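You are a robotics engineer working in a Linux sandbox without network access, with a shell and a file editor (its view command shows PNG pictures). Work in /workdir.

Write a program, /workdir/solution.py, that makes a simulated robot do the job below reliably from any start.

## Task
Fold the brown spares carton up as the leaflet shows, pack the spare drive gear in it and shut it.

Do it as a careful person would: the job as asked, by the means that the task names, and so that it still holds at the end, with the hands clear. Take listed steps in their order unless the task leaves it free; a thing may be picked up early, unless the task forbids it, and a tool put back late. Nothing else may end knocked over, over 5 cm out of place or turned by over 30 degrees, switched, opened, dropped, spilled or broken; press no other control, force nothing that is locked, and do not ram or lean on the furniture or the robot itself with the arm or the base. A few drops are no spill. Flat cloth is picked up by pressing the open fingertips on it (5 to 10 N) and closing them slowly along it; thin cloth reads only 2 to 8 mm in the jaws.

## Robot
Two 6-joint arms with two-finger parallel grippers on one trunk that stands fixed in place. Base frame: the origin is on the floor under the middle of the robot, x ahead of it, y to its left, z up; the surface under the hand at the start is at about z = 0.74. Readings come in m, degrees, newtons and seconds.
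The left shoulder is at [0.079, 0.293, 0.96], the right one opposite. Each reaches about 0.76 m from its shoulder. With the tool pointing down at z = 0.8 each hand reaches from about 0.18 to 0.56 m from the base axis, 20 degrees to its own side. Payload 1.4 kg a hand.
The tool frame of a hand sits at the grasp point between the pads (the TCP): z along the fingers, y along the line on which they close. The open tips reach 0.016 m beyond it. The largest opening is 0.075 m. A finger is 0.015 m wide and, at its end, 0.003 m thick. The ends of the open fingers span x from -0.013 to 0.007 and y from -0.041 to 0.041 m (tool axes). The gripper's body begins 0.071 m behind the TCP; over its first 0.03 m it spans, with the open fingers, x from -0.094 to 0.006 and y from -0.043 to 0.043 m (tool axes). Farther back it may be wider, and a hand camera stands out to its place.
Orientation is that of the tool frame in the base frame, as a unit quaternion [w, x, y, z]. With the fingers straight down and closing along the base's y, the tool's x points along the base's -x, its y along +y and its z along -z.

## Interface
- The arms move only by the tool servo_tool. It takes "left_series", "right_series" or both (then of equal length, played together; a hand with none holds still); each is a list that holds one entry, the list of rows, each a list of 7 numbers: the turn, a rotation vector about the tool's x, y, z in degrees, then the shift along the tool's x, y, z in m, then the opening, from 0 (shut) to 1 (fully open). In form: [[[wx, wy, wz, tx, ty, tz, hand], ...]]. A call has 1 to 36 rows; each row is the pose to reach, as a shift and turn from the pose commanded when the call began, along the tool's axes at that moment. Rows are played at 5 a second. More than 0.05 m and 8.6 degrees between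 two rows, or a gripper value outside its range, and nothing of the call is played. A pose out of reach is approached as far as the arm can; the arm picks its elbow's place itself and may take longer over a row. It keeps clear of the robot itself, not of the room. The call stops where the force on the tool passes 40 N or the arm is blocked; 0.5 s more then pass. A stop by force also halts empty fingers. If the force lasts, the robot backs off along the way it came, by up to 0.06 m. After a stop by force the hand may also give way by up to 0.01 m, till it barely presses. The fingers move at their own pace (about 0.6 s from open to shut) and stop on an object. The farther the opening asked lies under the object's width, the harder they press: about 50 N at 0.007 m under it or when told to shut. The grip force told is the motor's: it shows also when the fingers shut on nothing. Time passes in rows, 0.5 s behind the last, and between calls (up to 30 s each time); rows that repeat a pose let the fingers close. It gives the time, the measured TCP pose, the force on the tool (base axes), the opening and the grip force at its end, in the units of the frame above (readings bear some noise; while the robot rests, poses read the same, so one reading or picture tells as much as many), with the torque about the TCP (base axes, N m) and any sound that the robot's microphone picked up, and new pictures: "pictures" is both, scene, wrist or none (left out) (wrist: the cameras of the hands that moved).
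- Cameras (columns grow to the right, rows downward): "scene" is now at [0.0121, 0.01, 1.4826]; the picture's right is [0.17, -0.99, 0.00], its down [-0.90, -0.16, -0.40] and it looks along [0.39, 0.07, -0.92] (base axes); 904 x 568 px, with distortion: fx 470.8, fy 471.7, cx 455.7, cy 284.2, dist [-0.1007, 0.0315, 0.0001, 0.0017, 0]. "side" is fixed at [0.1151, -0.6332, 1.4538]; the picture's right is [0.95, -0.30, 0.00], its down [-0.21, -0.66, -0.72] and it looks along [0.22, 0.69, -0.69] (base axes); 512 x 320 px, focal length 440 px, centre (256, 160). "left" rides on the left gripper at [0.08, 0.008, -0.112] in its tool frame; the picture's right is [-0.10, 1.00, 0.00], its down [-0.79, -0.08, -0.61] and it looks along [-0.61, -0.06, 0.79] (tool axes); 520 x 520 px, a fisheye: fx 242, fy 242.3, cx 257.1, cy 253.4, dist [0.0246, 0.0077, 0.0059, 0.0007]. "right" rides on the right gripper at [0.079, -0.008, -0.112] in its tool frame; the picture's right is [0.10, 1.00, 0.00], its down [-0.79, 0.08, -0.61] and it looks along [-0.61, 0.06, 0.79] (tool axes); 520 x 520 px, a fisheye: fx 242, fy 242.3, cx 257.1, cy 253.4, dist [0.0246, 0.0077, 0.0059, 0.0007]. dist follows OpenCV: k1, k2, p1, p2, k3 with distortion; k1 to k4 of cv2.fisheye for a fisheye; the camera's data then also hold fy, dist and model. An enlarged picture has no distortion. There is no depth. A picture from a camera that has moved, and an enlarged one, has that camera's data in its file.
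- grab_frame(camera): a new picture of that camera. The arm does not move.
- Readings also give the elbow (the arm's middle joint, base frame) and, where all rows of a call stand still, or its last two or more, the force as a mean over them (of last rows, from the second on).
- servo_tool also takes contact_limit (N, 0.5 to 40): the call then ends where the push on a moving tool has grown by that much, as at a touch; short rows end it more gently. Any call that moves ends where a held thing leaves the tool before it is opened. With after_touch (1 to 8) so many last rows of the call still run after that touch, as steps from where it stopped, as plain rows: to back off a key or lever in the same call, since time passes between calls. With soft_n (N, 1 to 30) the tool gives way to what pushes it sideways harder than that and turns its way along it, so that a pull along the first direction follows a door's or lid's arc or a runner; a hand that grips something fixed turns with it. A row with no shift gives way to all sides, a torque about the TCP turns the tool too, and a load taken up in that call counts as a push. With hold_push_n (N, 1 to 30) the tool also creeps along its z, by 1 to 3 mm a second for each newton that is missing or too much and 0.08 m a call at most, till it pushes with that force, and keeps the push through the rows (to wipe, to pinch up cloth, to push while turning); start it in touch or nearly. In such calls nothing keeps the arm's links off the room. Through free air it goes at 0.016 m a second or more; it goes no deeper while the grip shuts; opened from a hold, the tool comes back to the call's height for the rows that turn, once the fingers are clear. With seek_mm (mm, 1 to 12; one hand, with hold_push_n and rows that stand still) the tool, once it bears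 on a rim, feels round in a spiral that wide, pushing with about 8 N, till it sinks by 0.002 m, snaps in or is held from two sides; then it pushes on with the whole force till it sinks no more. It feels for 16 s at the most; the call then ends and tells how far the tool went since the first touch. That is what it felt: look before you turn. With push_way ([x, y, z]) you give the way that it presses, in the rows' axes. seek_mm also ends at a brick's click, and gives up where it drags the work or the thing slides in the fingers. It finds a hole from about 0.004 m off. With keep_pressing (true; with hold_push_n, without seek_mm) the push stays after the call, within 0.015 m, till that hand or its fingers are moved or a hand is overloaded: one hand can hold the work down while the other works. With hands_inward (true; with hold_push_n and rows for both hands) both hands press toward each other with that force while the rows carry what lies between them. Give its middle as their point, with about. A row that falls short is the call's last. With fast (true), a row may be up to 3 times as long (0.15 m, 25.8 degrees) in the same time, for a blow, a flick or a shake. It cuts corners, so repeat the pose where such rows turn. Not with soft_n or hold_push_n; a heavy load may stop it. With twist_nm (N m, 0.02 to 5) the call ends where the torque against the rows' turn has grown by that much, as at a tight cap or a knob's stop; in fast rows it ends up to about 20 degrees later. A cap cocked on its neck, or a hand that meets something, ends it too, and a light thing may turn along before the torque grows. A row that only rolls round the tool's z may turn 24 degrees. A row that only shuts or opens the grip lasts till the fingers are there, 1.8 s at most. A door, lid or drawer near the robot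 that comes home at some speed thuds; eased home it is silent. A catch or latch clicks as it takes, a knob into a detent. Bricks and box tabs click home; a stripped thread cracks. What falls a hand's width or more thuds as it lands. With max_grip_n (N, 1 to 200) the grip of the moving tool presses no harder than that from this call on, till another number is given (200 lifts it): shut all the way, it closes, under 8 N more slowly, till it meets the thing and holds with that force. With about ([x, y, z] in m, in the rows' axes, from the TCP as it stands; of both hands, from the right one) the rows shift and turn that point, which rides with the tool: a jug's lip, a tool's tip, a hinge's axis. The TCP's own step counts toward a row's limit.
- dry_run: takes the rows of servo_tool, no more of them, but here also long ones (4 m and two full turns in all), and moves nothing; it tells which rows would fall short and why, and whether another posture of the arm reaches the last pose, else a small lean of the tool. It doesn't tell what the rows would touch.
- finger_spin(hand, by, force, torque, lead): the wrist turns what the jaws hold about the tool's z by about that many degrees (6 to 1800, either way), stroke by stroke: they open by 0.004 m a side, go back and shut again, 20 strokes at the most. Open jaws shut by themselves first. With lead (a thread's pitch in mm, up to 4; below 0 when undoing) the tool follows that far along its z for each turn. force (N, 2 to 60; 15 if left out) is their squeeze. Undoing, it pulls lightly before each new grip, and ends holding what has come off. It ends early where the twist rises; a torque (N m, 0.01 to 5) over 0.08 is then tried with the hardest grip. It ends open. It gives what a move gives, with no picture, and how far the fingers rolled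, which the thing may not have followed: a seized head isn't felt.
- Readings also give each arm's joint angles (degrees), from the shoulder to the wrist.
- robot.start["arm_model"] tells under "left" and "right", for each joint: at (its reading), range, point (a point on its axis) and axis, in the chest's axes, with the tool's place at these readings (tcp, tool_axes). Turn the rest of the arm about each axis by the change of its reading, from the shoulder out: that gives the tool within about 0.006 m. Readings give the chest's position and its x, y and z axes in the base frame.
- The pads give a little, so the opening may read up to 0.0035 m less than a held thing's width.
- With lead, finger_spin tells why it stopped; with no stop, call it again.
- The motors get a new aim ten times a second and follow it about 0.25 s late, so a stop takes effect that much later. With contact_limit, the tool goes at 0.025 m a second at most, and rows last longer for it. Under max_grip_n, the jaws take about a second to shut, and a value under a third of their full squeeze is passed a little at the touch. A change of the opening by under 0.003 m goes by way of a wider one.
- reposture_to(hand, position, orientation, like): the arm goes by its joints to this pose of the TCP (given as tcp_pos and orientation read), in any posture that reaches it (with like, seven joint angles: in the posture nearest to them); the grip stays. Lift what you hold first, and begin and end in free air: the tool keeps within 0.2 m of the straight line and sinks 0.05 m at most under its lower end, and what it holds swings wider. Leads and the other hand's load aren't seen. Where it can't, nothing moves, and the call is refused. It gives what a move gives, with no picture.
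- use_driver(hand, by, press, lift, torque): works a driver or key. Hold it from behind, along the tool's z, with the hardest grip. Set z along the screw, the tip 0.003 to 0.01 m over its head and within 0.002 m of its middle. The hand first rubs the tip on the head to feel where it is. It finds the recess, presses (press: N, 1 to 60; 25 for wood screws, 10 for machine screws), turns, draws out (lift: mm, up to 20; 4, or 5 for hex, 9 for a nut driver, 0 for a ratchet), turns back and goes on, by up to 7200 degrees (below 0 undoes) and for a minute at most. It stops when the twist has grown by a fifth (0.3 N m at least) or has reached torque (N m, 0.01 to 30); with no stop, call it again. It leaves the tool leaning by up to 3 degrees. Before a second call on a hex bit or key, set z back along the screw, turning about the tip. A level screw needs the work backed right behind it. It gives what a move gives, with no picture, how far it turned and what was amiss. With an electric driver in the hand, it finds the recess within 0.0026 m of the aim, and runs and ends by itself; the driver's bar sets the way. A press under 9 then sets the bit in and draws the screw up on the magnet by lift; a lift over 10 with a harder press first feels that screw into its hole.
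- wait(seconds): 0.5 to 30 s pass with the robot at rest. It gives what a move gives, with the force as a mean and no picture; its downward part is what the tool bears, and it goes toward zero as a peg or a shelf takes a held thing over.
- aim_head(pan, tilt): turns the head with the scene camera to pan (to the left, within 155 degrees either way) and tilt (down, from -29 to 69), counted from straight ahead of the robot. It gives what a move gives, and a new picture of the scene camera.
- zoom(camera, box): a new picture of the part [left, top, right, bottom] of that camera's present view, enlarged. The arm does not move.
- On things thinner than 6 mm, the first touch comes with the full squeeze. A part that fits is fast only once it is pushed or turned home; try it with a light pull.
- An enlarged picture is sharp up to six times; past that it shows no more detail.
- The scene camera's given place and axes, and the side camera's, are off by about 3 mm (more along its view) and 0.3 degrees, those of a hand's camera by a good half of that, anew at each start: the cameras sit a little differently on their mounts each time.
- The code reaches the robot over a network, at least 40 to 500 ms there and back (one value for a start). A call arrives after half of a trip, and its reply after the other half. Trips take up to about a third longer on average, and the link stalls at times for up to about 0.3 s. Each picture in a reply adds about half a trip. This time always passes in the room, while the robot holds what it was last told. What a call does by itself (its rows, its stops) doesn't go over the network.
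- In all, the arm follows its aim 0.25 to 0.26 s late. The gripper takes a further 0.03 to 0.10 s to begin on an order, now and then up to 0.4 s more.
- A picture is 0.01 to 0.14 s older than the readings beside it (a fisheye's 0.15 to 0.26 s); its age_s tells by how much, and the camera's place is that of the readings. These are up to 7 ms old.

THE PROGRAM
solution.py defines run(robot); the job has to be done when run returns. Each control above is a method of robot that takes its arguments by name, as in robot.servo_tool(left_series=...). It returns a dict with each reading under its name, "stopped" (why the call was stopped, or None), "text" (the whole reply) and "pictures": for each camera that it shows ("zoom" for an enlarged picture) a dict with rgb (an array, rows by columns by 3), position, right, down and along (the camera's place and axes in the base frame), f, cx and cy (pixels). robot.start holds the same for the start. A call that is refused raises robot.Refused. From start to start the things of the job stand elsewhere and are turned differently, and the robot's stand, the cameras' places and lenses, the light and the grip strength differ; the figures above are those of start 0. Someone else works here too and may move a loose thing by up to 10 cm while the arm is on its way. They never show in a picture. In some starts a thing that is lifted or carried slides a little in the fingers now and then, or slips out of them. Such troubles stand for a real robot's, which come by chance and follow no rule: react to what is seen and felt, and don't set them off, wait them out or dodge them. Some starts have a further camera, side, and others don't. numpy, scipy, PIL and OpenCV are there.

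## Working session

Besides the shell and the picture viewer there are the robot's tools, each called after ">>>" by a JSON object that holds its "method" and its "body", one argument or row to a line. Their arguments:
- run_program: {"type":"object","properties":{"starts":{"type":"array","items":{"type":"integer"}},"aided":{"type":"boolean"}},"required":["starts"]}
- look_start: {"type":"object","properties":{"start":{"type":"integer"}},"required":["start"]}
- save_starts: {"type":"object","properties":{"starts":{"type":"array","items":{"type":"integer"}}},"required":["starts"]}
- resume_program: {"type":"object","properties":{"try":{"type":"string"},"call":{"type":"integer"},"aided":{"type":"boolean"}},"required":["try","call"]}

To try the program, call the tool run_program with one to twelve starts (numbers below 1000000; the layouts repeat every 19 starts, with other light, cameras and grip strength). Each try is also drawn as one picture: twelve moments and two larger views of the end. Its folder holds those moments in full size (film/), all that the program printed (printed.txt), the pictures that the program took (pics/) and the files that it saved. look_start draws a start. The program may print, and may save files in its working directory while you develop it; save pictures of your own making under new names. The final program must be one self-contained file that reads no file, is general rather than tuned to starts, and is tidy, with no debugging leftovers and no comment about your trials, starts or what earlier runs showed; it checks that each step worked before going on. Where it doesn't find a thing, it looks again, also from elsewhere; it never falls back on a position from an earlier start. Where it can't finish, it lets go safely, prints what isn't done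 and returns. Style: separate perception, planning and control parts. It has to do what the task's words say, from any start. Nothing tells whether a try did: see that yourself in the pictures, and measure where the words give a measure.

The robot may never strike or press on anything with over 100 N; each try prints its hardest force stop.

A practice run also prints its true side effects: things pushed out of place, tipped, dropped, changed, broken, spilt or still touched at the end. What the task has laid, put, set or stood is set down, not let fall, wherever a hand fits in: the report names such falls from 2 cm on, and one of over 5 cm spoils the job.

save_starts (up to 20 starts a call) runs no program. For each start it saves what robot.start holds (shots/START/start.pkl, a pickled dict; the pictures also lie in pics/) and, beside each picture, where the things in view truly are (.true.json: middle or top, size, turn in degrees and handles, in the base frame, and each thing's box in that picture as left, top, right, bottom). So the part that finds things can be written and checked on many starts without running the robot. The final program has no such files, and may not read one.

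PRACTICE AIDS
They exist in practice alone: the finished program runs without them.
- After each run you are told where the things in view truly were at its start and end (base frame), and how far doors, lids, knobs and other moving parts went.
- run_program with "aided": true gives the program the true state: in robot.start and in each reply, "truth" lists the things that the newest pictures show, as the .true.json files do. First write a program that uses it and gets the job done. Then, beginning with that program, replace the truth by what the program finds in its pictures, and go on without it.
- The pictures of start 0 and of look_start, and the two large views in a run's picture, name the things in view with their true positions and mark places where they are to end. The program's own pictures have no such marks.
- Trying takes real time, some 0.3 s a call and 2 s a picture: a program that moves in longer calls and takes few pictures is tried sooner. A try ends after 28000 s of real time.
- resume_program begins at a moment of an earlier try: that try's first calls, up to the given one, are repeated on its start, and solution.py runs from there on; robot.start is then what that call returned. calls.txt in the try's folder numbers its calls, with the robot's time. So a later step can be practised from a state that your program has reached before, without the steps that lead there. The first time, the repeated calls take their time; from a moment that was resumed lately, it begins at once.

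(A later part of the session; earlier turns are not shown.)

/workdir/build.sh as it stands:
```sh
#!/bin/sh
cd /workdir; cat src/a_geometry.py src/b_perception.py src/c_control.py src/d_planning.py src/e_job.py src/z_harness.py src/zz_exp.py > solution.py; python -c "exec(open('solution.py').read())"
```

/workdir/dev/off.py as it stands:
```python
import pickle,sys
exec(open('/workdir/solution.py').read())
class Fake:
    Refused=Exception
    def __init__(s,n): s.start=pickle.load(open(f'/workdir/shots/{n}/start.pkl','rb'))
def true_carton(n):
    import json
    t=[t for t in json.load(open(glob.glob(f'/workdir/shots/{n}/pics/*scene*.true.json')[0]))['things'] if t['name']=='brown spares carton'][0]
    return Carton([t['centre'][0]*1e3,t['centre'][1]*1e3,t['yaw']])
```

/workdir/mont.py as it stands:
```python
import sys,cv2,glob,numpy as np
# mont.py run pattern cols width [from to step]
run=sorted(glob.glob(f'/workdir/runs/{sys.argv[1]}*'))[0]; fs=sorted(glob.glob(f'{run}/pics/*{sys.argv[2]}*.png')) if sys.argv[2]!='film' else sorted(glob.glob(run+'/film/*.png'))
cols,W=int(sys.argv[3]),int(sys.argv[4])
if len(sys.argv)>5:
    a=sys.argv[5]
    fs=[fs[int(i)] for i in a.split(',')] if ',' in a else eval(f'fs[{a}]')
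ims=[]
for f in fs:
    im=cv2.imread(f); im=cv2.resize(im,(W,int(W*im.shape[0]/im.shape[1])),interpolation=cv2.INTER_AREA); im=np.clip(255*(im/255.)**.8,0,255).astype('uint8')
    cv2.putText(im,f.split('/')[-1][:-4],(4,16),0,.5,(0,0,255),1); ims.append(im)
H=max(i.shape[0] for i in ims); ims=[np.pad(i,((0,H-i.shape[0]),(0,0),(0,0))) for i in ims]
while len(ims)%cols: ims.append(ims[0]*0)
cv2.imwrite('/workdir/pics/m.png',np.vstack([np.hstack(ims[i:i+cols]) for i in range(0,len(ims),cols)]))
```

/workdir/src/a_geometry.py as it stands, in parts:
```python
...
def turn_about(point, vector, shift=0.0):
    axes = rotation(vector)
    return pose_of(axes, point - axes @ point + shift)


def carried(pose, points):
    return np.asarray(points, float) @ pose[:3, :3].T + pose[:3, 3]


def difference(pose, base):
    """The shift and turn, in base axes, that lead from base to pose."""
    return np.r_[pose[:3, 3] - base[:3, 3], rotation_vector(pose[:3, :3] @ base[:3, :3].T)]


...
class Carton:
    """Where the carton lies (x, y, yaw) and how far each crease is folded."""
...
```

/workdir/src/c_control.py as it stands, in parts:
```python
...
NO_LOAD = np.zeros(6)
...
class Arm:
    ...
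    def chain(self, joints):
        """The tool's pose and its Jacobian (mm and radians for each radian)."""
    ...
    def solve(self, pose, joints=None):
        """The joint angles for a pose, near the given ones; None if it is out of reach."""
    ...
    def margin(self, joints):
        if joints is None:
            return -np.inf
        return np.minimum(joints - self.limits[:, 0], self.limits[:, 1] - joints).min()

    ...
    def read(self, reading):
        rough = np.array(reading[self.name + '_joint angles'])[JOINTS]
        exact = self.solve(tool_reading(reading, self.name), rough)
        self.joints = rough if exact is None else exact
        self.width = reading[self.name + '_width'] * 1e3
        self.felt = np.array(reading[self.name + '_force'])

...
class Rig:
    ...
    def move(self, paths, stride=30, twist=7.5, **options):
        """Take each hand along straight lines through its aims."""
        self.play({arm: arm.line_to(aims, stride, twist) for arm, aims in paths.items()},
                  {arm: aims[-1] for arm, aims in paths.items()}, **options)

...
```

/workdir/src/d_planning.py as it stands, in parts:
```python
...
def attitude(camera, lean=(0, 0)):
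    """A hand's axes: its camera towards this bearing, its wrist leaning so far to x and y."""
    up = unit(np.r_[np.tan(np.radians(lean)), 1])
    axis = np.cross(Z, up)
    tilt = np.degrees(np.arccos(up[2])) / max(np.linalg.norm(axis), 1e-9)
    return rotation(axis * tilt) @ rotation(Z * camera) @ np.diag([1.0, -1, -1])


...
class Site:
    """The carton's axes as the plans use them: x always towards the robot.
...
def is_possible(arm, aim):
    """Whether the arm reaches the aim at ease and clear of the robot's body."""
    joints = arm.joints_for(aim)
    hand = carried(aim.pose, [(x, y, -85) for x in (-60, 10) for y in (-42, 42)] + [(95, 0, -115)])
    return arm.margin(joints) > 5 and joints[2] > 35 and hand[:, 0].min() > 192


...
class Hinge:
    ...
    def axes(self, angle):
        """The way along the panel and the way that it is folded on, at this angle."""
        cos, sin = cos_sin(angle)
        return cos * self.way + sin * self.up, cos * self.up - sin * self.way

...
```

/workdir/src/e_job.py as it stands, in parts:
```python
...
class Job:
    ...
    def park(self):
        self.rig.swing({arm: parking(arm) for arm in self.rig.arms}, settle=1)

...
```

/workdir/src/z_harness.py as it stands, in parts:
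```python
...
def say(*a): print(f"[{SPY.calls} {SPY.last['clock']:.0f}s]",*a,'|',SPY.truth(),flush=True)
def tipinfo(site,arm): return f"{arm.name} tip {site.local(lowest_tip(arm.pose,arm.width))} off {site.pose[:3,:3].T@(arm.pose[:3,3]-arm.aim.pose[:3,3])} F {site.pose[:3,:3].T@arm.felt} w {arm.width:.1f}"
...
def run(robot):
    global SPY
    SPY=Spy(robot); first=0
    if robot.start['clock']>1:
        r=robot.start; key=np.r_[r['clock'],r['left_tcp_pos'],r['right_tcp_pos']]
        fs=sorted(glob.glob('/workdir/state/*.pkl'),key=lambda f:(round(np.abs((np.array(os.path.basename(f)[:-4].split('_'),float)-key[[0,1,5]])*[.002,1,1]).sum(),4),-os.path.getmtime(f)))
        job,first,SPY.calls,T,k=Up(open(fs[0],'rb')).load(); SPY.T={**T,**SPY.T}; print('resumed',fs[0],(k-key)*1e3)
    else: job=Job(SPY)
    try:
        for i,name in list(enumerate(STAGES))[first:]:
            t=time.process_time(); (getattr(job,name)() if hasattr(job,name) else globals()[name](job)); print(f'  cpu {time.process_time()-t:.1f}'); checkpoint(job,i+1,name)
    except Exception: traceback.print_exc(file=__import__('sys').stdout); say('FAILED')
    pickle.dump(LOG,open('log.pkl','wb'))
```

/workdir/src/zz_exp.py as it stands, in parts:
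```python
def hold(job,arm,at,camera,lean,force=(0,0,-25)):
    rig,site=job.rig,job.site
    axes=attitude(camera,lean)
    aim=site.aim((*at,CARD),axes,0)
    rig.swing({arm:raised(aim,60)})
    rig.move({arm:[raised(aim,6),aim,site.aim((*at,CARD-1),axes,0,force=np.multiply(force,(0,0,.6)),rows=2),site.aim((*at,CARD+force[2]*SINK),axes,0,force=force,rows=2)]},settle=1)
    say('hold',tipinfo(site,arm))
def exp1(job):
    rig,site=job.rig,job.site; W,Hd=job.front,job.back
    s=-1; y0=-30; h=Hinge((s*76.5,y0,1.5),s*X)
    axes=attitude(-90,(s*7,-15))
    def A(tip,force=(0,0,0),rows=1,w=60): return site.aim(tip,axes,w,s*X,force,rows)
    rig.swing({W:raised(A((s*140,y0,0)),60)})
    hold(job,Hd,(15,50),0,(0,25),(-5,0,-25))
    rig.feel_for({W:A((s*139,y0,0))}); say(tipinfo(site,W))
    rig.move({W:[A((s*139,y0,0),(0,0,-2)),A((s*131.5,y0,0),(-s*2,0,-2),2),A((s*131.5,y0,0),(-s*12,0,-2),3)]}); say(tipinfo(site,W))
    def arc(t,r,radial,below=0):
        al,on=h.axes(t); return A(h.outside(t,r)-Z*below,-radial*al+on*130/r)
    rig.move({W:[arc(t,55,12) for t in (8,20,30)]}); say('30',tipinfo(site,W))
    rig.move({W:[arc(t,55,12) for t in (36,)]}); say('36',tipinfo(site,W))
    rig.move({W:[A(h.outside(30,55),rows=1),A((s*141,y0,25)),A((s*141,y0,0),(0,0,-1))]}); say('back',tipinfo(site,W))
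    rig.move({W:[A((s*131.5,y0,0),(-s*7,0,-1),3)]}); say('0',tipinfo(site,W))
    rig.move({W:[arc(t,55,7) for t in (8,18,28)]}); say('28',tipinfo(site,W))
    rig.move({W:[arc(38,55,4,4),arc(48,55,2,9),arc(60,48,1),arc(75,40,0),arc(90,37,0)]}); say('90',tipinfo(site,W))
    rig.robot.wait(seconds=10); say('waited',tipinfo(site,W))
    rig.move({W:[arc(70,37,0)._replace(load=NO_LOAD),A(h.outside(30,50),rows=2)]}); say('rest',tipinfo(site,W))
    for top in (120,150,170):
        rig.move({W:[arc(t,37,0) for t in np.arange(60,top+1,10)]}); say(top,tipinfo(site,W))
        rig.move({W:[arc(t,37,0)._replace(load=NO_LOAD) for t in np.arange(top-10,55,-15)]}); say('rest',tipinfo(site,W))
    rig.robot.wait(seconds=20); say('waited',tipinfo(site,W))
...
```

>>> {"method": "resume_program", "body": {
  "try": "019_start13",
  "call": 21,
  "aided": true
}}

```text
start 13: the program ran to its end; ended at 131 s after 22 calls; force stops 0; side effects: spares carton is still touched; spares carton left side is still touched; picture: runs/022_start13/film.png
truly, at the start (base frame, m): brown spares carton middle [0.319, -0.048, 0.741], turned -177.0 degrees; spare drive gear middle [0.301, 0.349, 0.759], turned 88.0 degrees; brown spares carton inside top [0.319, -0.05, 0.743], turned -177.0 degrees; brown spares carton right side middle [0.215, -0.054, 0.741], turned to -0.0 degrees (shut 90.0, open 0.0); brown spares carton back wall middle [0.323, -0.137, 0.741], turned to -0.0 degrees (shut 90.0, open 0.0); brown spares carton right back ear middle [0.22, -0.141, 0.741], turned to 0.0 degrees (shut 90.0, open 0.0); brown spares carton front wall middle [0.314, 0.041, 0.741], turned to -0.0 degrees (shut 90.0, open 0.0); brown spares carton right front ear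 middle [0.211, 0.034, 0.741], turned to -0.0 degrees (shut 90.0, open 0.0); brown spares carton wall top middle [0.313, 0.072, 0.741], turned to -0.0 degrees (shut 90.0, open 0.0); brown spares carton inner wall middle [0.311, 0.102, 0.741], turned to -0.0 degrees (shut 90.0, open 0.0); brown spares carton left side middle [0.423, -0.043, 0.741], turned to -0.0 degrees (shut 90.0, open 0.0); brown spares carton lid middle [0.328, -0.221, 0.741], turned to -0.0 degrees (shut 90.0, open 0.0); brown spares carton left back ear middle [0.427, -0.13, 0.741], turned to 0.0 degrees (shut 90.0, open 0.0); brown spares carton right lid wing middle [0.236, -0.229, 0.741], turned to 0.0 degrees (shut 90.0, open 0.0); brown spares carton left front ear middle [0.418, 0.045, 0.741], turned to -0.0 degrees (shut 90.0, open 0.0); brown spares carton left lid wing middle [0.42, -0.219, 0.741], turned to 0.0 degrees (shut 90.0, open 0.0)
truly, at the end (base frame, m): brown spares carton middle [0.316, -0.014, 0.741], turned -178.0 degrees; spare drive gear middle [0.301, 0.349, 0.759], turned 88.0 degrees; brown spares carton inside top [0.316, -0.015, 0.743], turned -178.0 degrees; brown spares carton back wall middle [0.319, -0.103, 0.742], turned to 0.3 degrees (shut 90.0, open 0.0); brown spares carton left side middle [0.401, -0.011, 0.768], turned to 72.2 degrees (shut 90.0, open 0.0); brown spares carton left front ear middle [0.398, 0.077, 0.768], turned to 0.0 degrees (shut 90.0, open 0.0); brown spares carton right back ear middle [0.215, -0.105, 0.742], turned to 0.3 degrees (shut 90.0, open 0.0); brown spares carton left back ear middle [0.405, -0.098, 0.767], turned to -1.3 degrees (shut 90.0, open 0.0); brown spares carton front wall middle [0.313, 0.076, 0.742], turned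 to -0.0 degrees (shut 90.0, open 0.0); brown spares carton right side middle [0.212, -0.017, 0.742], turned to 0.2 degrees (shut 90.0, open 0.0); brown spares carton lid middle [0.322, -0.187, 0.742], turned to -0.3 degrees (shut 90.0, open 0.0); brown spares carton wall top middle [0.312, 0.106, 0.742], turned to -0.0 degrees (shut 90.0, open 0.0); brown spares carton right lid wing middle [0.23, -0.193, 0.742], turned to 0.0 degrees (shut 90.0, open 0.0); brown spares carton inner wall middle [0.311, 0.137, 0.742], turned to -0.0 degrees (shut 90.0, open 0.0); brown spares carton left lid wing middle [0.414, -0.186, 0.742], turned to 0.0 degrees (shut 90.0, open 0.0); brown spares carton right front ear middle [0.209, 0.07, 0.742], turned to 0.0 degrees (shut 90.0, open 0.0)
truly, parts that move: brown spares carton right side turns from 90 (shut) to 0 (open) degrees: -0 at the start, -0 to 0.2 on the way, 0.2 at the end; brown spares carton back wall turns from 90 (shut) to 0 (open) degrees: -0 at the start, -0 to 0.3 on the way, 0.3 at the end; brown spares carton right back ear turns from 90 (shut) to 0 (open) degrees: 0 at the start, 0 to 0.3 on the way, 0.3 at the end; brown spares carton front wall turns from 90 (shut) to 0 (open) degrees: -0 at the start, -0 to -0 on the way, -0 at the end; brown spares carton right front ear turns from 90 (shut) to 0 (open) degrees: -0 at the start, -0 to -0 on the way, 0 at the end; brown spares carton wall top turns from 90 (shut) to 0 (open) degrees: -0 at the start, -0 to -0 on the way, -0 at the end; brown spares carton inner wall turns from 90 (shut) to 0 (open) degrees: -0 at the start, -0 to -0 on the way, -0 at the end; brown spares carton left side turns from 90 (shut) to 0 (open) degrees: -0 at the start, -0 to 102.4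 on the way, 72.2 at the end
resumed /workdir/state/57.5_0.295_-0.165.pkl [ 0.   0.3  0.   0.1 -0.1  0.1  0. ]
[24 67s] hold right tip [ 9.8 55.7 -0.4] off [-0.3  3.8 -0.7] F [ 4.3  3.9 29.9] w 0.0 | [317. -15. 741.] -179.0 t0 
   touch left 2.3 6.9
[26 70s] left tip [-141.6  -29.4   -0.7] off [-0.7  0.6  4.4] F [-0.2  0.2  7.8] w 59.9 | [317. -15. 741.] -179.0 t0 
[27 72s] left tip [-127.1  -27.    -0.7] off [6.4 3.1 0.2] F [-11.4  -0.3   4. ] w 60.8 | [317. -15. 741.] -179.0 t0 
[28 74s] 30 left tip [-123.4  -27.2   21.9] off [ 3.6  2.9 -5. ] F [-12.4   1.   -1.7] w 61.0 | [317. -15. 741.] -179.0 t0 LS=23
[29 75s] 36 left tip [-87.2 -34.9  24.7] off [33.5 -3.6 -3.7] F [-2.   1.6 -0.1] w 60.0 | [317. -15. 741.] -179.0 t0 LS=6
[30 76s] back left tip [-142.9  -30.4    0.7] off [ 0.1 -0.5  1. ] F [ 3.4 -2.8  0.7] w 60.0 | [317. -15. 741.] -179.0 t0 LS=6
[31 78s] 0 left tip [-128.6  -29.1   -0.7] off [4.8 1.  0.1] F [-4.  -1.3  5.1] w 60.4 | [317. -15. 741.] -179.0 t0 LS=6
[32 79s] 28 left tip [-122.4  -28.7   21.6] off [ 5.1  1.3 -3.6] F [-7.4  2.1 -1.5] w 60.4 | [317. -15. 741.] -179.0 t0 LS=29
[33 81s] 90 left tip [-81.3 -28.2  38.3] off [-1.1  1.9 -0.2] F [-6.8  2.8  0.3] w 60.2 | [317. -15. 741.] -179.0 t0 LS=84
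[34 92s] waited left tip [-81.3 -28.2  38.3] off [-1.1  1.9 -0.2] F [-6.8  2.8  0.3] w 60.2 | [317. -14. 741.] -179.0 t0 LS=86
[35 94s] rest left tip [-123.3  -29.4   27.2] off [-0.7  0.5  2.1] F [-3.5  3.4 -1.4] w 60.0 | [317. -14. 741.] -179.0 t0 LS=49
[36 96s] 120 left tip [-69.6 -28.2  34.3] off [-7.5  1.6 -0.7] F [-7.4  1.9  2. ] w 60.4 | [317. -14. 741.] -178.0 t0 LBE=-7 LS=100
[37 98s] rest left tip [-97.4 -29.6  33.9] off [-1.7  0.3 -0.5] F [ 2.4 -2.4  1. ] w 60.0 | [317. -14. 741.] -178.0 t0 LBE=-1 LS=70
[38 101s] 150 left tip [-69.  -25.9  25.5] off [-19.8   3.8   1.6] F [-6.7  0.2  5.7] w 60.4 | [317. -14. 741.] -178.0 t0 LBE=-11 LS=102
[39 103s] rest left tip [-98.8 -29.   33.5] off [-3.1  1.  -1. ] F [ 4.5 -2.7 -0.1] w 60.0 | [316. -14. 741.] -178.0 t0 LBE=-1 LS=68
[40 106s] 170 left tip [-70.6 -23.2  16.7] off [-25.9   6.2   4. ] F [-6.7 -0.8  5.9] w 60.6 | [316. -14. 741.] -178.0 t0 LBE=-10 LS=102
[41 108s] rest left tip [-93.9 -28.4  36.3] off [-1.1  1.4  0.4] F [ 5.1 -3.3  1.1] w 60.0 | [316. -14. 741.] -178.0 t0 LBE=-1 LS=73
[42 129s] waited left tip [-93.9 -28.4  36.3] off [-1.1  1.4  0.4] F [ 5.1 -3.3  1.1] w 60.0 | [316. -14. 741.] -178.0 t0 LBE=-1 LS=72
  cpu 0.3
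[43 131s] CHECKPOINT after exp1 call 43 | [316. -14. 741.] -178.0 t0 LBE=-1 LS=72
```

```bash
cd /workdir && ls runs/022_start13/film && python mont.py 022 film 2 800 8,9,10,11
```

```text
00_55s.png
01_62s.png
02_67s.png
03_67s.png
04_74s.png
05_79s.png
06_92s.png
07_98s.png
08_106s.png
09_106s.png
10_129s.png
11_131s.png
```

View /workdir/pics/m.png

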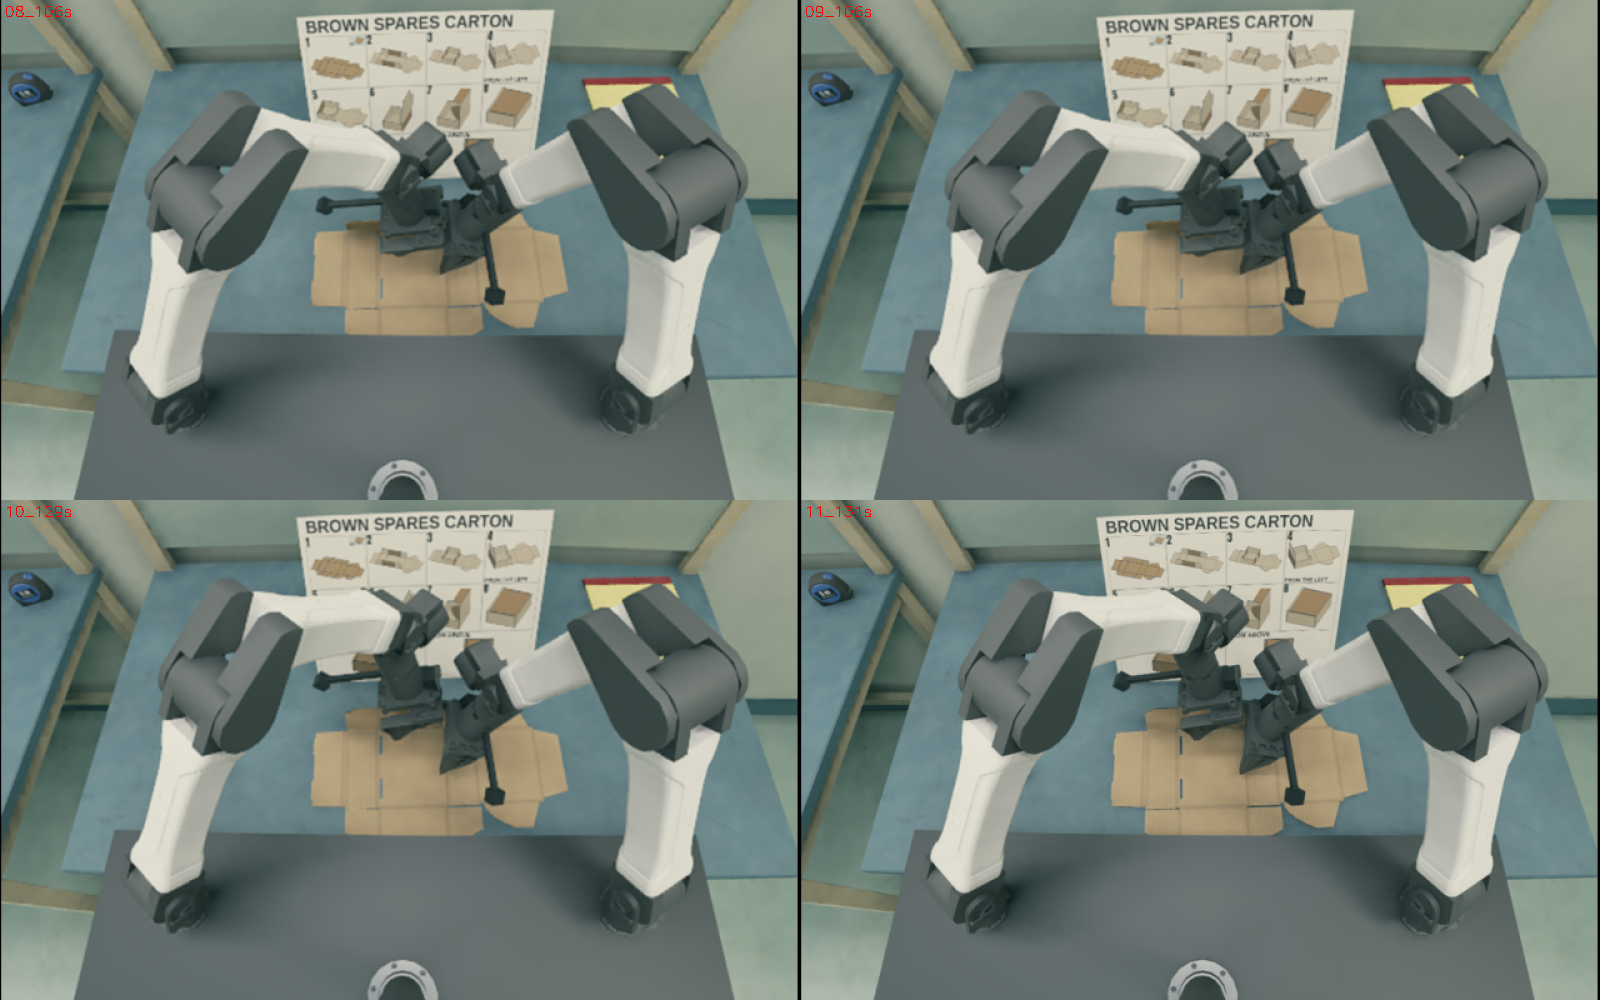

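```bash
cd /workdir && python - <<'E'
s=open('src/zz_exp.py').read()
s=s.replace("hold(job,Hd,(15,50)","hold(job,Hd,(52,48)").replace("    rig.move({W:[arc(t,55,12) for t in (36,)]}); say('36',tipinfo(site,W))\n","")
a=s.index("    rig.robot.wait(seconds=10)"); b=s.index("STAGES")
s=s[:a]+'''    for top,wait in ((120,0),(150,0),(175,0),(175,10)):
        rig.move({W:[arc(t,37,0) for t in np.arange(top%10+60,top+1,10)]}); say(top,tipinfo(site,W))
        if wait: rig.robot.wait(seconds=wait); say('waited')
        rig.move({W:[arc(t,37,0)._replace(load=NO_LOAD) for t in np.arange(top-10,55,-15)]+[A((s*118,y0,30))]}); say('rest',tipinfo(site,W))
    rig.robot.wait(seconds=20); say('waited',tipinfo(site,W))
'''+s[b:]
open('src/zz_exp.py','w').write(s)
E
./build.sh
```

```text
(no output)
```

>>> {"method": "resume_program", "body": {
  "try": "019_start13",
  "call": 21,
  "aided": true
}}

```text
start 13: the program ran to its end; ended at 66 s after 3 calls; force stops 0; side effects: spares carton is still touched; picture: runs/023_start13/film.png
truly, at the start (base frame, m): brown spares carton middle [0.319, -0.048, 0.741], turned -177.0 degrees; spare drive gear middle [0.301, 0.349, 0.759], turned 88.0 degrees; brown spares carton inside top [0.319, -0.05, 0.743], turned -177.0 degrees; brown spares carton right side middle [0.215, -0.054, 0.741], turned to -0.0 degrees (shut 90.0, open 0.0); brown spares carton back wall middle [0.323, -0.137, 0.741], turned to -0.0 degrees (shut 90.0, open 0.0); brown spares carton right back ear middle [0.22, -0.141, 0.741], turned to 0.0 degrees (shut 90.0, open 0.0); brown spares carton front wall middle [0.314, 0.041, 0.741], turned to -0.0 degrees (shut 90.0, open 0.0); brown spares carton right front ear middle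 [0.211, 0.034, 0.741], turned to -0.0 degrees (shut 90.0, open 0.0); brown spares carton wall top middle [0.313, 0.072, 0.741], turned to -0.0 degrees (shut 90.0, open 0.0); brown spares carton inner wall middle [0.311, 0.102, 0.741], turned to -0.0 degrees (shut 90.0, open 0.0); brown spares carton left side middle [0.423, -0.043, 0.741], turned to -0.0 degrees (shut 90.0, open 0.0); brown spares carton lid middle [0.328, -0.221, 0.741], turned to -0.0 degrees (shut 90.0, open 0.0); brown spares carton left back ear middle [0.427, -0.13, 0.741], turned to 0.0 degrees (shut 90.0, open 0.0); brown spares carton right lid wing middle [0.236, -0.229, 0.741], turned to 0.0 degrees (shut 90.0, open 0.0); brown spares carton left front ear middle [0.418, 0.045, 0.741], turned to -0.0 degrees (shut 90.0, open 0.0); brown spares carton left lid wing middle [0.42, -0.219, 0.741], turned to 0.0 degrees (shut 90.0, open 0.0)
truly, at the end (base frame, m): brown spares carton middle [0.317, -0.015, 0.741], turned -179.0 degrees; spare drive gear middle [0.301, 0.349, 0.759], turned 88.0 degrees; brown spares carton inside top [0.317, -0.016, 0.743], turned -179.0 degrees; brown spares carton back wall middle [0.319, -0.104, 0.741], turned to 0.0 degrees (shut 90.0, open 0.0); brown spares carton right back ear middle [0.215, -0.105, 0.742], turned to 0.0 degrees (shut 90.0, open 0.0); brown spares carton right side middle [0.213, -0.017, 0.742], turned to 0.0 degrees (shut 90.0, open 0.0); brown spares carton left side middle [0.421, -0.013, 0.742], turned to 0.0 degrees (shut 90.0, open 0.0); brown spares carton left front ear middle [0.419, 0.075, 0.742], turned to 0.0 degrees (shut 90.0, open 0.0); brown spares carton right lid wing middle [0.229, -0.193, 0.742], turned to 0.0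 degrees (shut 90.0, open 0.0); brown spares carton lid middle [0.32, -0.188, 0.742], turned to 0.0 degrees (shut 90.0, open 0.0); brown spares carton left back ear middle [0.423, -0.1, 0.742], turned to 0.0 degrees (shut 90.0, open 0.0); brown spares carton front wall middle [0.315, 0.074, 0.742], turned to 0.0 degrees (shut 90.0, open 0.0); brown spares carton right front ear middle [0.211, 0.071, 0.742], turned to 0.0 degrees (shut 90.0, open 0.0); brown spares carton wall top middle [0.314, 0.105, 0.742], turned to -0.0 degrees (shut 90.0, open 0.0); carton leaflet middle [0.597, -0.036, 0.873], turned -87.0 degrees; brown spares carton inner wall middle [0.313, 0.136, 0.742], turned to -0.0 degrees (shut 90.0, open 0.0)
truly, parts that move: brown spares carton right side turns from 90 (shut) to 0 (open) degrees: -0 at the start, -0 to -0 on the way, 0 at the end; brown spares carton back wall turns from 90 (shut) to 0 (open) degrees: -0 at the start, -0 to -0 on the way, 0 at the end; brown spares carton right back ear turns from 90 (shut) to 0 (open) degrees: 0 at the start, 0 to 0 on the way, 0 at the end; brown spares carton front wall turns from 90 (shut) to 0 (open) degrees: -0 at the start, -0 to -0 on the way, 0 at the end; brown spares carton right front ear turns from 90 (shut) to 0 (open) degrees: -0 at the start, -0 to -0 on the way, 0 at the end; brown spares carton wall top turns from 90 (shut) to 0 (open) degrees: -0 at the start, -0 to -0 on the way, -0 at the end; brown spares carton inner wall turns from 90 (shut) to 0 (open) degrees: -0 at the start, -0 to -0 on the way, -0 at the end; brown spares carton left side turns from 90 (shut) to 0 (open) degrees: -0 at the start, -0 to -0 on the way, 0 at the end
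resumed /workdir/state/57.5_0.295_-0.165.pkl [ 0.   0.3  0.   0.1 -0.1  0.1  0. ]
  NOTE 24 None ["right hand out of reach, approached as far as the arm can: row 4 (row 4: the arm would meet the robot's body; short by 0.004 m and 1.0 degrees)"]
Traceback (most recent call last):
  File "solution.py", line 990, in run
    t=time.process_time(); (getattr(job,name)() if hasattr(job,name) else globals()[name](job)); print(f'  cpu {time.process_time()-t:.1f}'); checkpoint(job,i+1,name)
                                                                          ~~~~~~~~~~~~~~~^^^^^
  File "solution.py", line 1006, in exp1
    hold(job,Hd,(52,48),0,(0,25),(-5,0,-25))
    ~~~~^^^^^^^^^^^^^^^^^^^^^^^^^^^^^^^^^^^^
  File "solution.py", line 998, in hold
    rig.move({arm:[raised(aim,6),aim,site.aim((*at,CARD-1),axes,0,force=np.multiply(force,(0,0,.6)),rows=2),site.aim((*at,CARD+force[2]*SINK),axes,0,force=force,rows=2)]},settle=1)
    ~~~~~~~~^^^^^^^^^^^^^^^^^^^^^^^^^^^^^^^^^^^^^^^^^^^^^^^^^^^^^^^^^^^^^^^^^^^^^^^^^^^^^^^^^^^^^^^^^^^^^^^^^^^^^^^^^^^^^^^^^^^^^^^^^^^^^^^^^^^^^^^^^^^^^^^^^^^^^^^^^^^^^^^^^^^^^^^^
  File "solution.py", line 647, in move
    self.play({arm: arm.line_to(aims, stride, twist) for arm, aims in paths.items()},
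    ~~~~~~~~~^^^^^^^^^^^^^^^^^^^^^^^^^^^^^^^^^^^^^^^^^^^^^^^^^^^^^^^^^^^^^^^^^^^^^^^^
  File "solution.py", line 976, in play
    try: _play(self,rows,aims,**kw)
         ~~~~~^^^^^^^^^^^^^^^^^^^^^
  File "solution.py", line 639, in play
    raise Trouble('a move was cut short')
<run_path>.Trouble: a move was cut short
[24 66s] FAILED | [317. -15. 741.] -179.0 t0
```

```bash
cd /workdir && sed -i 's/hold(job,Hd,(52,48),0,(0,25)/hold(job,Hd,(38,48),20,(0,25)/' src/zz_exp.py && sed -i "s/except Exception: traceback.print_exc(file=__import__('sys').stdout); say('FAILED')/except Exception as e: say('FAILED',repr(e),[f'{f.name}:{f.lineno}' for f in traceback.extract_tb(e.__traceback__)])/" src/z_harness.py && ./build.sh
```

```text
(no output)
```

>>> {"method": "resume_program", "body": {
  "try": "019_start13",
  "call": 21,
  "aided": true
}}

```text
start 13: the program ran to its end; ended at 66 s after 3 calls; force stops 0; side effects: none; picture: runs/024_start13/film.png
truly, at the start (base frame, m): brown spares carton middle [0.319, -0.048, 0.741], turned -177.0 degrees; spare drive gear middle [0.301, 0.349, 0.759], turned 88.0 degrees; brown spares carton inside top [0.319, -0.05, 0.743], turned -177.0 degrees; brown spares carton right side middle [0.215, -0.054, 0.741], turned to -0.0 degrees (shut 90.0, open 0.0); brown spares carton back wall middle [0.323, -0.137, 0.741], turned to -0.0 degrees (shut 90.0, open 0.0); brown spares carton right back ear middle [0.22, -0.141, 0.741], turned to 0.0 degrees (shut 90.0, open 0.0); brown spares carton front wall middle [0.314, 0.041, 0.741], turned to -0.0 degrees (shut 90.0, open 0.0); brown spares carton right front ear middle [0.211, 0.034, 0.741], turned to -0.0 degrees (shut 90.0, open 0.0);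 brown spares carton wall top middle [0.313, 0.072, 0.741], turned to -0.0 degrees (shut 90.0, open 0.0); brown spares carton inner wall middle [0.311, 0.102, 0.741], turned to -0.0 degrees (shut 90.0, open 0.0); brown spares carton left side middle [0.423, -0.043, 0.741], turned to -0.0 degrees (shut 90.0, open 0.0); brown spares carton lid middle [0.328, -0.221, 0.741], turned to -0.0 degrees (shut 90.0, open 0.0); brown spares carton left back ear middle [0.427, -0.13, 0.741], turned to 0.0 degrees (shut 90.0, open 0.0); brown spares carton right lid wing middle [0.236, -0.229, 0.741], turned to 0.0 degrees (shut 90.0, open 0.0); brown spares carton left front ear middle [0.418, 0.045, 0.741], turned to -0.0 degrees (shut 90.0, open 0.0); brown spares carton left lid wing middle [0.42, -0.219, 0.741], turned to 0.0 degrees (shut 90.0, open 0.0)
truly, at the end (base frame, m): brown spares carton middle [0.317, -0.015, 0.741], turned -179.0 degrees; spare drive gear middle [0.301, 0.349, 0.759], turned 88.0 degrees; brown spares carton inside top [0.317, -0.017, 0.743], turned -179.0 degrees; brown spares carton back wall middle [0.319, -0.104, 0.741], turned to 0.0 degrees (shut 90.0, open 0.0); brown spares carton left side middle [0.421, -0.013, 0.742], turned to 0.0 degrees (shut 90.0, open 0.0); brown spares carton right back ear middle [0.215, -0.105, 0.742], turned to 0.0 degrees (shut 90.0, open 0.0); brown spares carton right side middle [0.213, -0.017, 0.742], turned to 0.0 degrees (shut 90.0, open 0.0); brown spares carton left front ear middle [0.419, 0.075, 0.742], turned to 0.0 degrees (shut 90.0, open 0.0); brown spares carton lid middle [0.32, -0.188, 0.742], turned to 0.0 degrees (shut 90.0, open 0.0); brown spares carton right lid wing middle [0.229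, -0.193, 0.742], turned to 0.0 degrees (shut 90.0, open 0.0); brown spares carton left back ear middle [0.423, -0.1, 0.742], turned to 0.0 degrees (shut 90.0, open 0.0); brown spares carton front wall middle [0.315, 0.074, 0.742], turned to 0.0 degrees (shut 90.0, open 0.0); brown spares carton right front ear middle [0.211, 0.07, 0.742], turned to 0.0 degrees (shut 90.0, open 0.0); brown spares carton wall top middle [0.314, 0.105, 0.742], turned to -0.0 degrees (shut 90.0, open 0.0); carton leaflet middle [0.597, -0.036, 0.873], turned -87.0 degrees; brown spares carton left lid wing middle [0.412, -0.189, 0.742], turned to 0.0 degrees (shut 90.0, open 0.0)
truly, parts that move: brown spares carton right side turns from 90 (shut) to 0 (open) degrees: -0 at the start, -0 to -0 on the way, 0 at the end; brown spares carton back wall turns from 90 (shut) to 0 (open) degrees: -0 at the start, -0 to -0 on the way, 0 at the end; brown spares carton right back ear turns from 90 (shut) to 0 (open) degrees: 0 at the start, 0 to 0 on the way, 0 at the end; brown spares carton front wall turns from 90 (shut) to 0 (open) degrees: -0 at the start, -0 to -0 on the way, 0 at the end; brown spares carton right front ear turns from 90 (shut) to 0 (open) degrees: -0 at the start, -0 to -0 on the way, 0 at the end; brown spares carton wall top turns from 90 (shut) to 0 (open) degrees: -0 at the start, -0 to -0 on the way, -0 at the end; brown spares carton inner wall turns from 90 (shut) to 0 (open) degrees: -0 at the start, -0 to -0 on the way, -0 at the end; brown spares carton left side turns from 90 (shut) to 0 (open) degrees: -0 at the start, -0 to -0 on the way, 0 at the end
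resumed /workdir/state/57.5_0.295_-0.165.pkl [ 0.   0.3  0.   0.1 -0.1  0.1  0. ]
  NOTE 24 None ['right hand out of reach, approached as far as the arm can: row 2 (row 2: the arm would meet the other arm; short by 0.004 m and 0.0 degrees)']
[24 66s] FAILED Trouble('a move was cut short') ['run:990', 'exp1:1006', 'hold:998', 'move:647', 'play:976', 'play:639'] | [317. -15. 741.] -179.0 t0
```

```bash
cd /workdir && cat > dev/t5.py <<'E'
exec(open('/workdir/dev/off.py').read())
job=Job(Fake(0)); a=job.rig.left
B=np.linalg.inv(a.tool)
print(carried(B,a.points)); print(a.axes@B[:3,:3].T); print(a.limits.T, a.zero); print(a.points)
E
python dev/t5.py; python - <<'E'
import cv2,numpy as np
a=cv2.imread('/workdir/start0/pics/000_side.png'); print(a.shape)
import glob
print(glob.glob('/workdir/runs/022_start13/*'))
E
```

```text
[[ 287.5  112.5   35.1]
 [ 268.8  106.2   -5.9]
 [ 194.1   81.7 -257.9]
 [ -44.1    0.2 -240.3]
 [ -81.4  -12.8 -166.3]
 [ -44.     0.  -131. ]]
[[-0.  -0.   1. ]
 [-0.3  0.9  0. ]
 [-0.3  0.9  0. ]
 [-0.3  0.9  0. ]
 [-0.9 -0.3 -0. ]
 [-0.   0.  -1. ]]
[[-148.  -88.    2.  -88.    2. -118.]
 [ 173.  118.  175.   88.  178.  118.]] [19.1 17.8 90.4 72.2 90.2 18.9]
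[[  60.   300.   919. ]
 [  78.9  293.4  959.9]
 [ 154.9  267.2 1211.3]
 [ 392.7  185.  1192. ]
 [ 429.5  172.3 1117.7]
 [ 392.   185.4 1082.7]]
(320, 512, 3)
['/workdir/runs/022_start13/film', '/workdir/runs/022_start13/calls.txt', '/workdir/runs/022_start13/solution.py', '/workdir/runs/022_start13/printed.txt', '/workdir/runs/022_start13/log.pkl', '/workdir/runs/022_start13/film.png']
```

View /workdir/runs/022_start13/film.png

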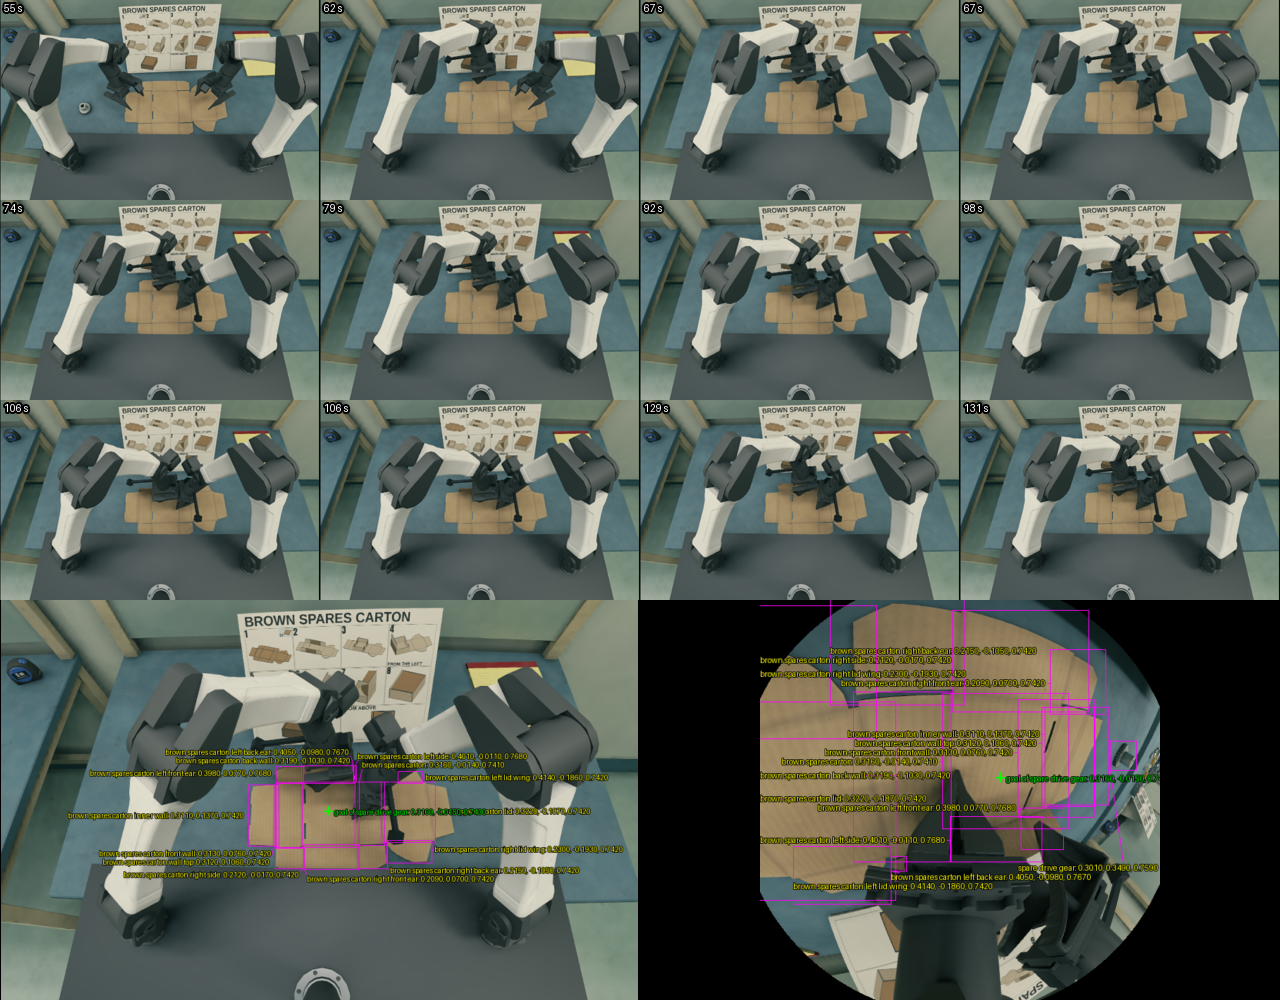

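```bash
cd /workdir && cat > dev/guard.py <<'E'
def link_poses(arm,joints):
    pose=np.eye(4); out=[]
    for point,axis,angle in zip(arm.points,arm.axes,joints-arm.zero):
        pose=pose@turn_about(point,axis*angle); out.append(pose)
    return out
def spheres(arm,joints,width):
    L=link_poses(arm,joints); T=L[5]@arm.tool; P=[carried(L[i],arm.points[i]) for i in range(6)]
    S=[]
    def add(k,pts,r):
        for p in np.atleast_2d(pts): S.append((*p,r,k))
    for s in (1,-1):
        add(0,carried(T,[(0,s*(width/2+3),8),(-8,s*(width/2+4),-12)]),10)
        add(0,carried(T,[(-6,s*(width/2+6),-35),(-30,s*(width/2+6),-35),(-6,s*(width/2+6),-58),(-30,s*(width/2+6),-58),(-55,s*(width/2+6),-58)]),14)
    add(1,carried(T,[(x,y,-88) for x in (-76,-44,-12) for y in (-25,0,25)]),20)
    add(2,carried(T,[(80,8*arm.side,-116)]),20); add(3,carried(T,[(20,4*arm.side,-112),(50,6*arm.side,-112)]),9)
    add(4,carried(T,[(-44,0,z) for z in (-115,-140,-165)]),32)
    a5=L[4][:3,:3]@arm.axes[4]; a4=L[3][:3,:3]@arm.axes[3]
    add(5,[P[4]],25); add(6,[P[4]-a5*75],25); add(7,[P[3]+a4*20,P[3]-a4*20],36)
    add(8,[P[3]+(P[2]-P[3])*t for t in np.linspace(.15,1,7)],35)
    return np.array(S)
def gap(a,ja,wa,b,jb,wb,extra=np.zeros(9),which=False):
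    A,B=spheres(a,ja,wa),spheres(b,jb,wb)
    d=np.linalg.norm(A[:,None,:3]-B[None,:,:3],axis=2)-(A[:,3]+extra[A[:,4].astype(int)])[:,None]-(B[:,3]+extra[B[:,4].astype(int)])[None]
    i,j=np.unravel_index(d.argmin(),d.shape)
    return (d.min(),int(A[i,4]),int(B[j,4])) if which else d.min()
E
cat > src/zz_exp.py <<'E'
exec(open('/workdir/dev/guard.py').read())
def exp1(job):
    rig=job.rig; job.park(); rng=np.random.default_rng(1); out=[]
    site=Site(Carton([330,0,180])); L,R=rig.left,rig.right
    while len(out)<520:
        single=len(out)>=400
        J={}
        for a,s in ((L,-1),(R,1)):
            tip=(rng.uniform(-100,100),s*rng.uniform(-30,130),rng.uniform(5,130))
            if single: tip=(rng.uniform(60,190),s*rng.uniform(-30,200),rng.uniform(0,130))
            aim=site.aim(tip,attitude(s*rng.uniform(-70,160),(rng.uniform(-25,25),s*rng.uniform(-15,45))),rng.choice([0,40,75]))
            J[a]=(a.solve(aim.pose),aim)
        if any(a.margin(j)<3 for a,(j,_) in J.items()): continue
        if not single:
            if not all(is_possible(a,aim) for a,(_,aim) in J.items()): continue
            g=gap(L,J[L][0],J[L][1].width,R,J[R][0],J[R][1].width)
            if not -5<g<50: continue
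        else:
            a=(L,R)[len(out)%2]; J={a:J[a]}; S=spheres(a,J[a][0],J[a][1].width); g=(S[:,0]-S[:,3])[S[:,4]<5].min()
            if not 130<g<215: continue
        ser={}
        for a,(j,aim) in J.items():
            B=np.linalg.inv(a.chain(a.commanded)[0]); rows=[]
            for k in (.5,1):
                st=difference(B@a.chain(a.commanded+(j-a.commanded)*k)[0],np.eye(4)); rows.append([*st[3:],*st[:3]/1e3,aim.width/75])
            ser[a.name+'_series']=[np.array(rows).tolist()]
        try: t=rig.robot.dry_run(**ser)['text']
        except rig.robot.Refused as e: t='REF '+str(e)
        out.append(({a.name:(j,aim.width) for a,(j,aim) in J.items()},g,t))
    pickle.dump(out,open('guard.pkl','wb'))
STAGES=['exp1']
E
./build.sh
```

```text
(no output)
```

>>> {"method": "run_program", "body": {
  "starts": [13]
}}

```text
start 13: the program ran to its end; ended at 223 s after 522 calls; force stops 0; side effects: none; picture: runs/025_start13/film.png
truly, at the start (base frame, m): brown spares carton middle [0.319, -0.048, 0.741], turned -177.0 degrees; spare drive gear middle [0.301, 0.349, 0.759], turned 88.0 degrees; brown spares carton inside top [0.319, -0.05, 0.743], turned -177.0 degrees; brown spares carton right side middle [0.215, -0.054, 0.741], turned to -0.0 degrees (shut 90.0, open 0.0); brown spares carton back wall middle [0.323, -0.137, 0.741], turned to -0.0 degrees (shut 90.0, open 0.0); brown spares carton right back ear middle [0.22, -0.141, 0.741], turned to 0.0 degrees (shut 90.0, open 0.0); brown spares carton front wall middle [0.314, 0.041, 0.741], turned to -0.0 degrees (shut 90.0, open 0.0); brown spares carton right front ear middle [0.211, 0.034, 0.741], turned to -0.0 degrees (shut 90.0, open 0.0); brown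 spares carton wall top middle [0.313, 0.072, 0.741], turned to -0.0 degrees (shut 90.0, open 0.0); brown spares carton inner wall middle [0.311, 0.102, 0.741], turned to -0.0 degrees (shut 90.0, open 0.0); brown spares carton left side middle [0.423, -0.043, 0.741], turned to -0.0 degrees (shut 90.0, open 0.0); brown spares carton lid middle [0.328, -0.221, 0.741], turned to -0.0 degrees (shut 90.0, open 0.0); brown spares carton left back ear middle [0.427, -0.13, 0.741], turned to 0.0 degrees (shut 90.0, open 0.0); brown spares carton right lid wing middle [0.236, -0.229, 0.741], turned to 0.0 degrees (shut 90.0, open 0.0); brown spares carton left front ear middle [0.418, 0.045, 0.741], turned to -0.0 degrees (shut 90.0, open 0.0); brown spares carton left lid wing middle [0.42, -0.219, 0.741], turned to 0.0 degrees (shut 90.0, open 0.0)
truly, at the end (base frame, m): brown spares carton middle [0.319, -0.048, 0.741], turned -177.0 degrees; spare drive gear middle [0.301, 0.349, 0.759], turned 88.0 degrees; brown spares carton inside top [0.319, -0.05, 0.743], turned -177.0 degrees; brown spares carton lid flap middle [0.332, -0.3, 0.741], turned to -0.0 degrees (shut 90.0, open 0.0); brown spares carton right lid wing middle [0.236, -0.229, 0.741], turned to 0.0 degrees (shut 90.0, open 0.0); brown spares carton lid middle [0.328, -0.221, 0.741], turned to -0.0 degrees (shut 90.0, open 0.0); brown spares carton left lid wing middle [0.42, -0.219, 0.741], turned to 0.0 degrees (shut 90.0, open 0.0); brown spares carton right back ear middle [0.22, -0.141, 0.741], turned to 0.0 degrees (shut 90.0, open 0.0); brown spares carton back wall middle [0.323, -0.137, 0.741], turned to -0.0 degrees (shut 90.0, open 0.0); brown spares carton inner wall middle [0.311, 0.102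, 0.741], turned to -0.0 degrees (shut 90.0, open 0.0); brown spares carton left back ear middle [0.427, -0.13, 0.741], turned to 0.0 degrees (shut 90.0, open 0.0); brown spares carton wall top middle [0.313, 0.072, 0.741], turned to -0.0 degrees (shut 90.0, open 0.0); notepad middle [0.635, -0.52, 0.744], turned -86.0 degrees; brown spares carton right side middle [0.215, -0.054, 0.741], turned to -0.0 degrees (shut 90.0, open 0.0); brown spares carton front wall middle [0.314, 0.041, 0.741], turned to -0.0 degrees (shut 90.0, open 0.0); brown spares carton right front ear middle [0.211, 0.034, 0.741], turned to -0.0 degrees (shut 90.0, open 0.0)
truly, parts that move: brown spares carton right side turns from 90 (shut) to 0 (open) degrees: -0 at the start, -0 to -0 on the way, -0 at the end; brown spares carton back wall turns from 90 (shut) to 0 (open) degrees: -0 at the start, -0 to -0 on the way, -0 at the end; brown spares carton right back ear turns from 90 (shut) to 0 (open) degrees: 0 at the start, 0 to 0 on the way, 0 at the end; brown spares carton front wall turns from 90 (shut) to 0 (open) degrees: -0 at the start, -0 to -0 on the way, -0 at the end; brown spares carton right front ear turns from 90 (shut) to 0 (open) degrees: -0 at the start, -0 to -0 on the way, -0 at the end; brown spares carton wall top turns from 90 (shut) to 0 (open) degrees: -0 at the start, -0 to -0 on the way, -0 at the end; brown spares carton inner wall turns from 90 (shut) to 0 (open) degrees: -0 at the start, -0 to -0 on the way, -0 at the end; brown spares carton left side turns from 90 (shut) to 0 (open) degrees: -0 at the start, -0 to -0 on the way, -0 at the end
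  cpu 14.7
[522 222s] CHECKPOINT after exp1 call 522 |
```

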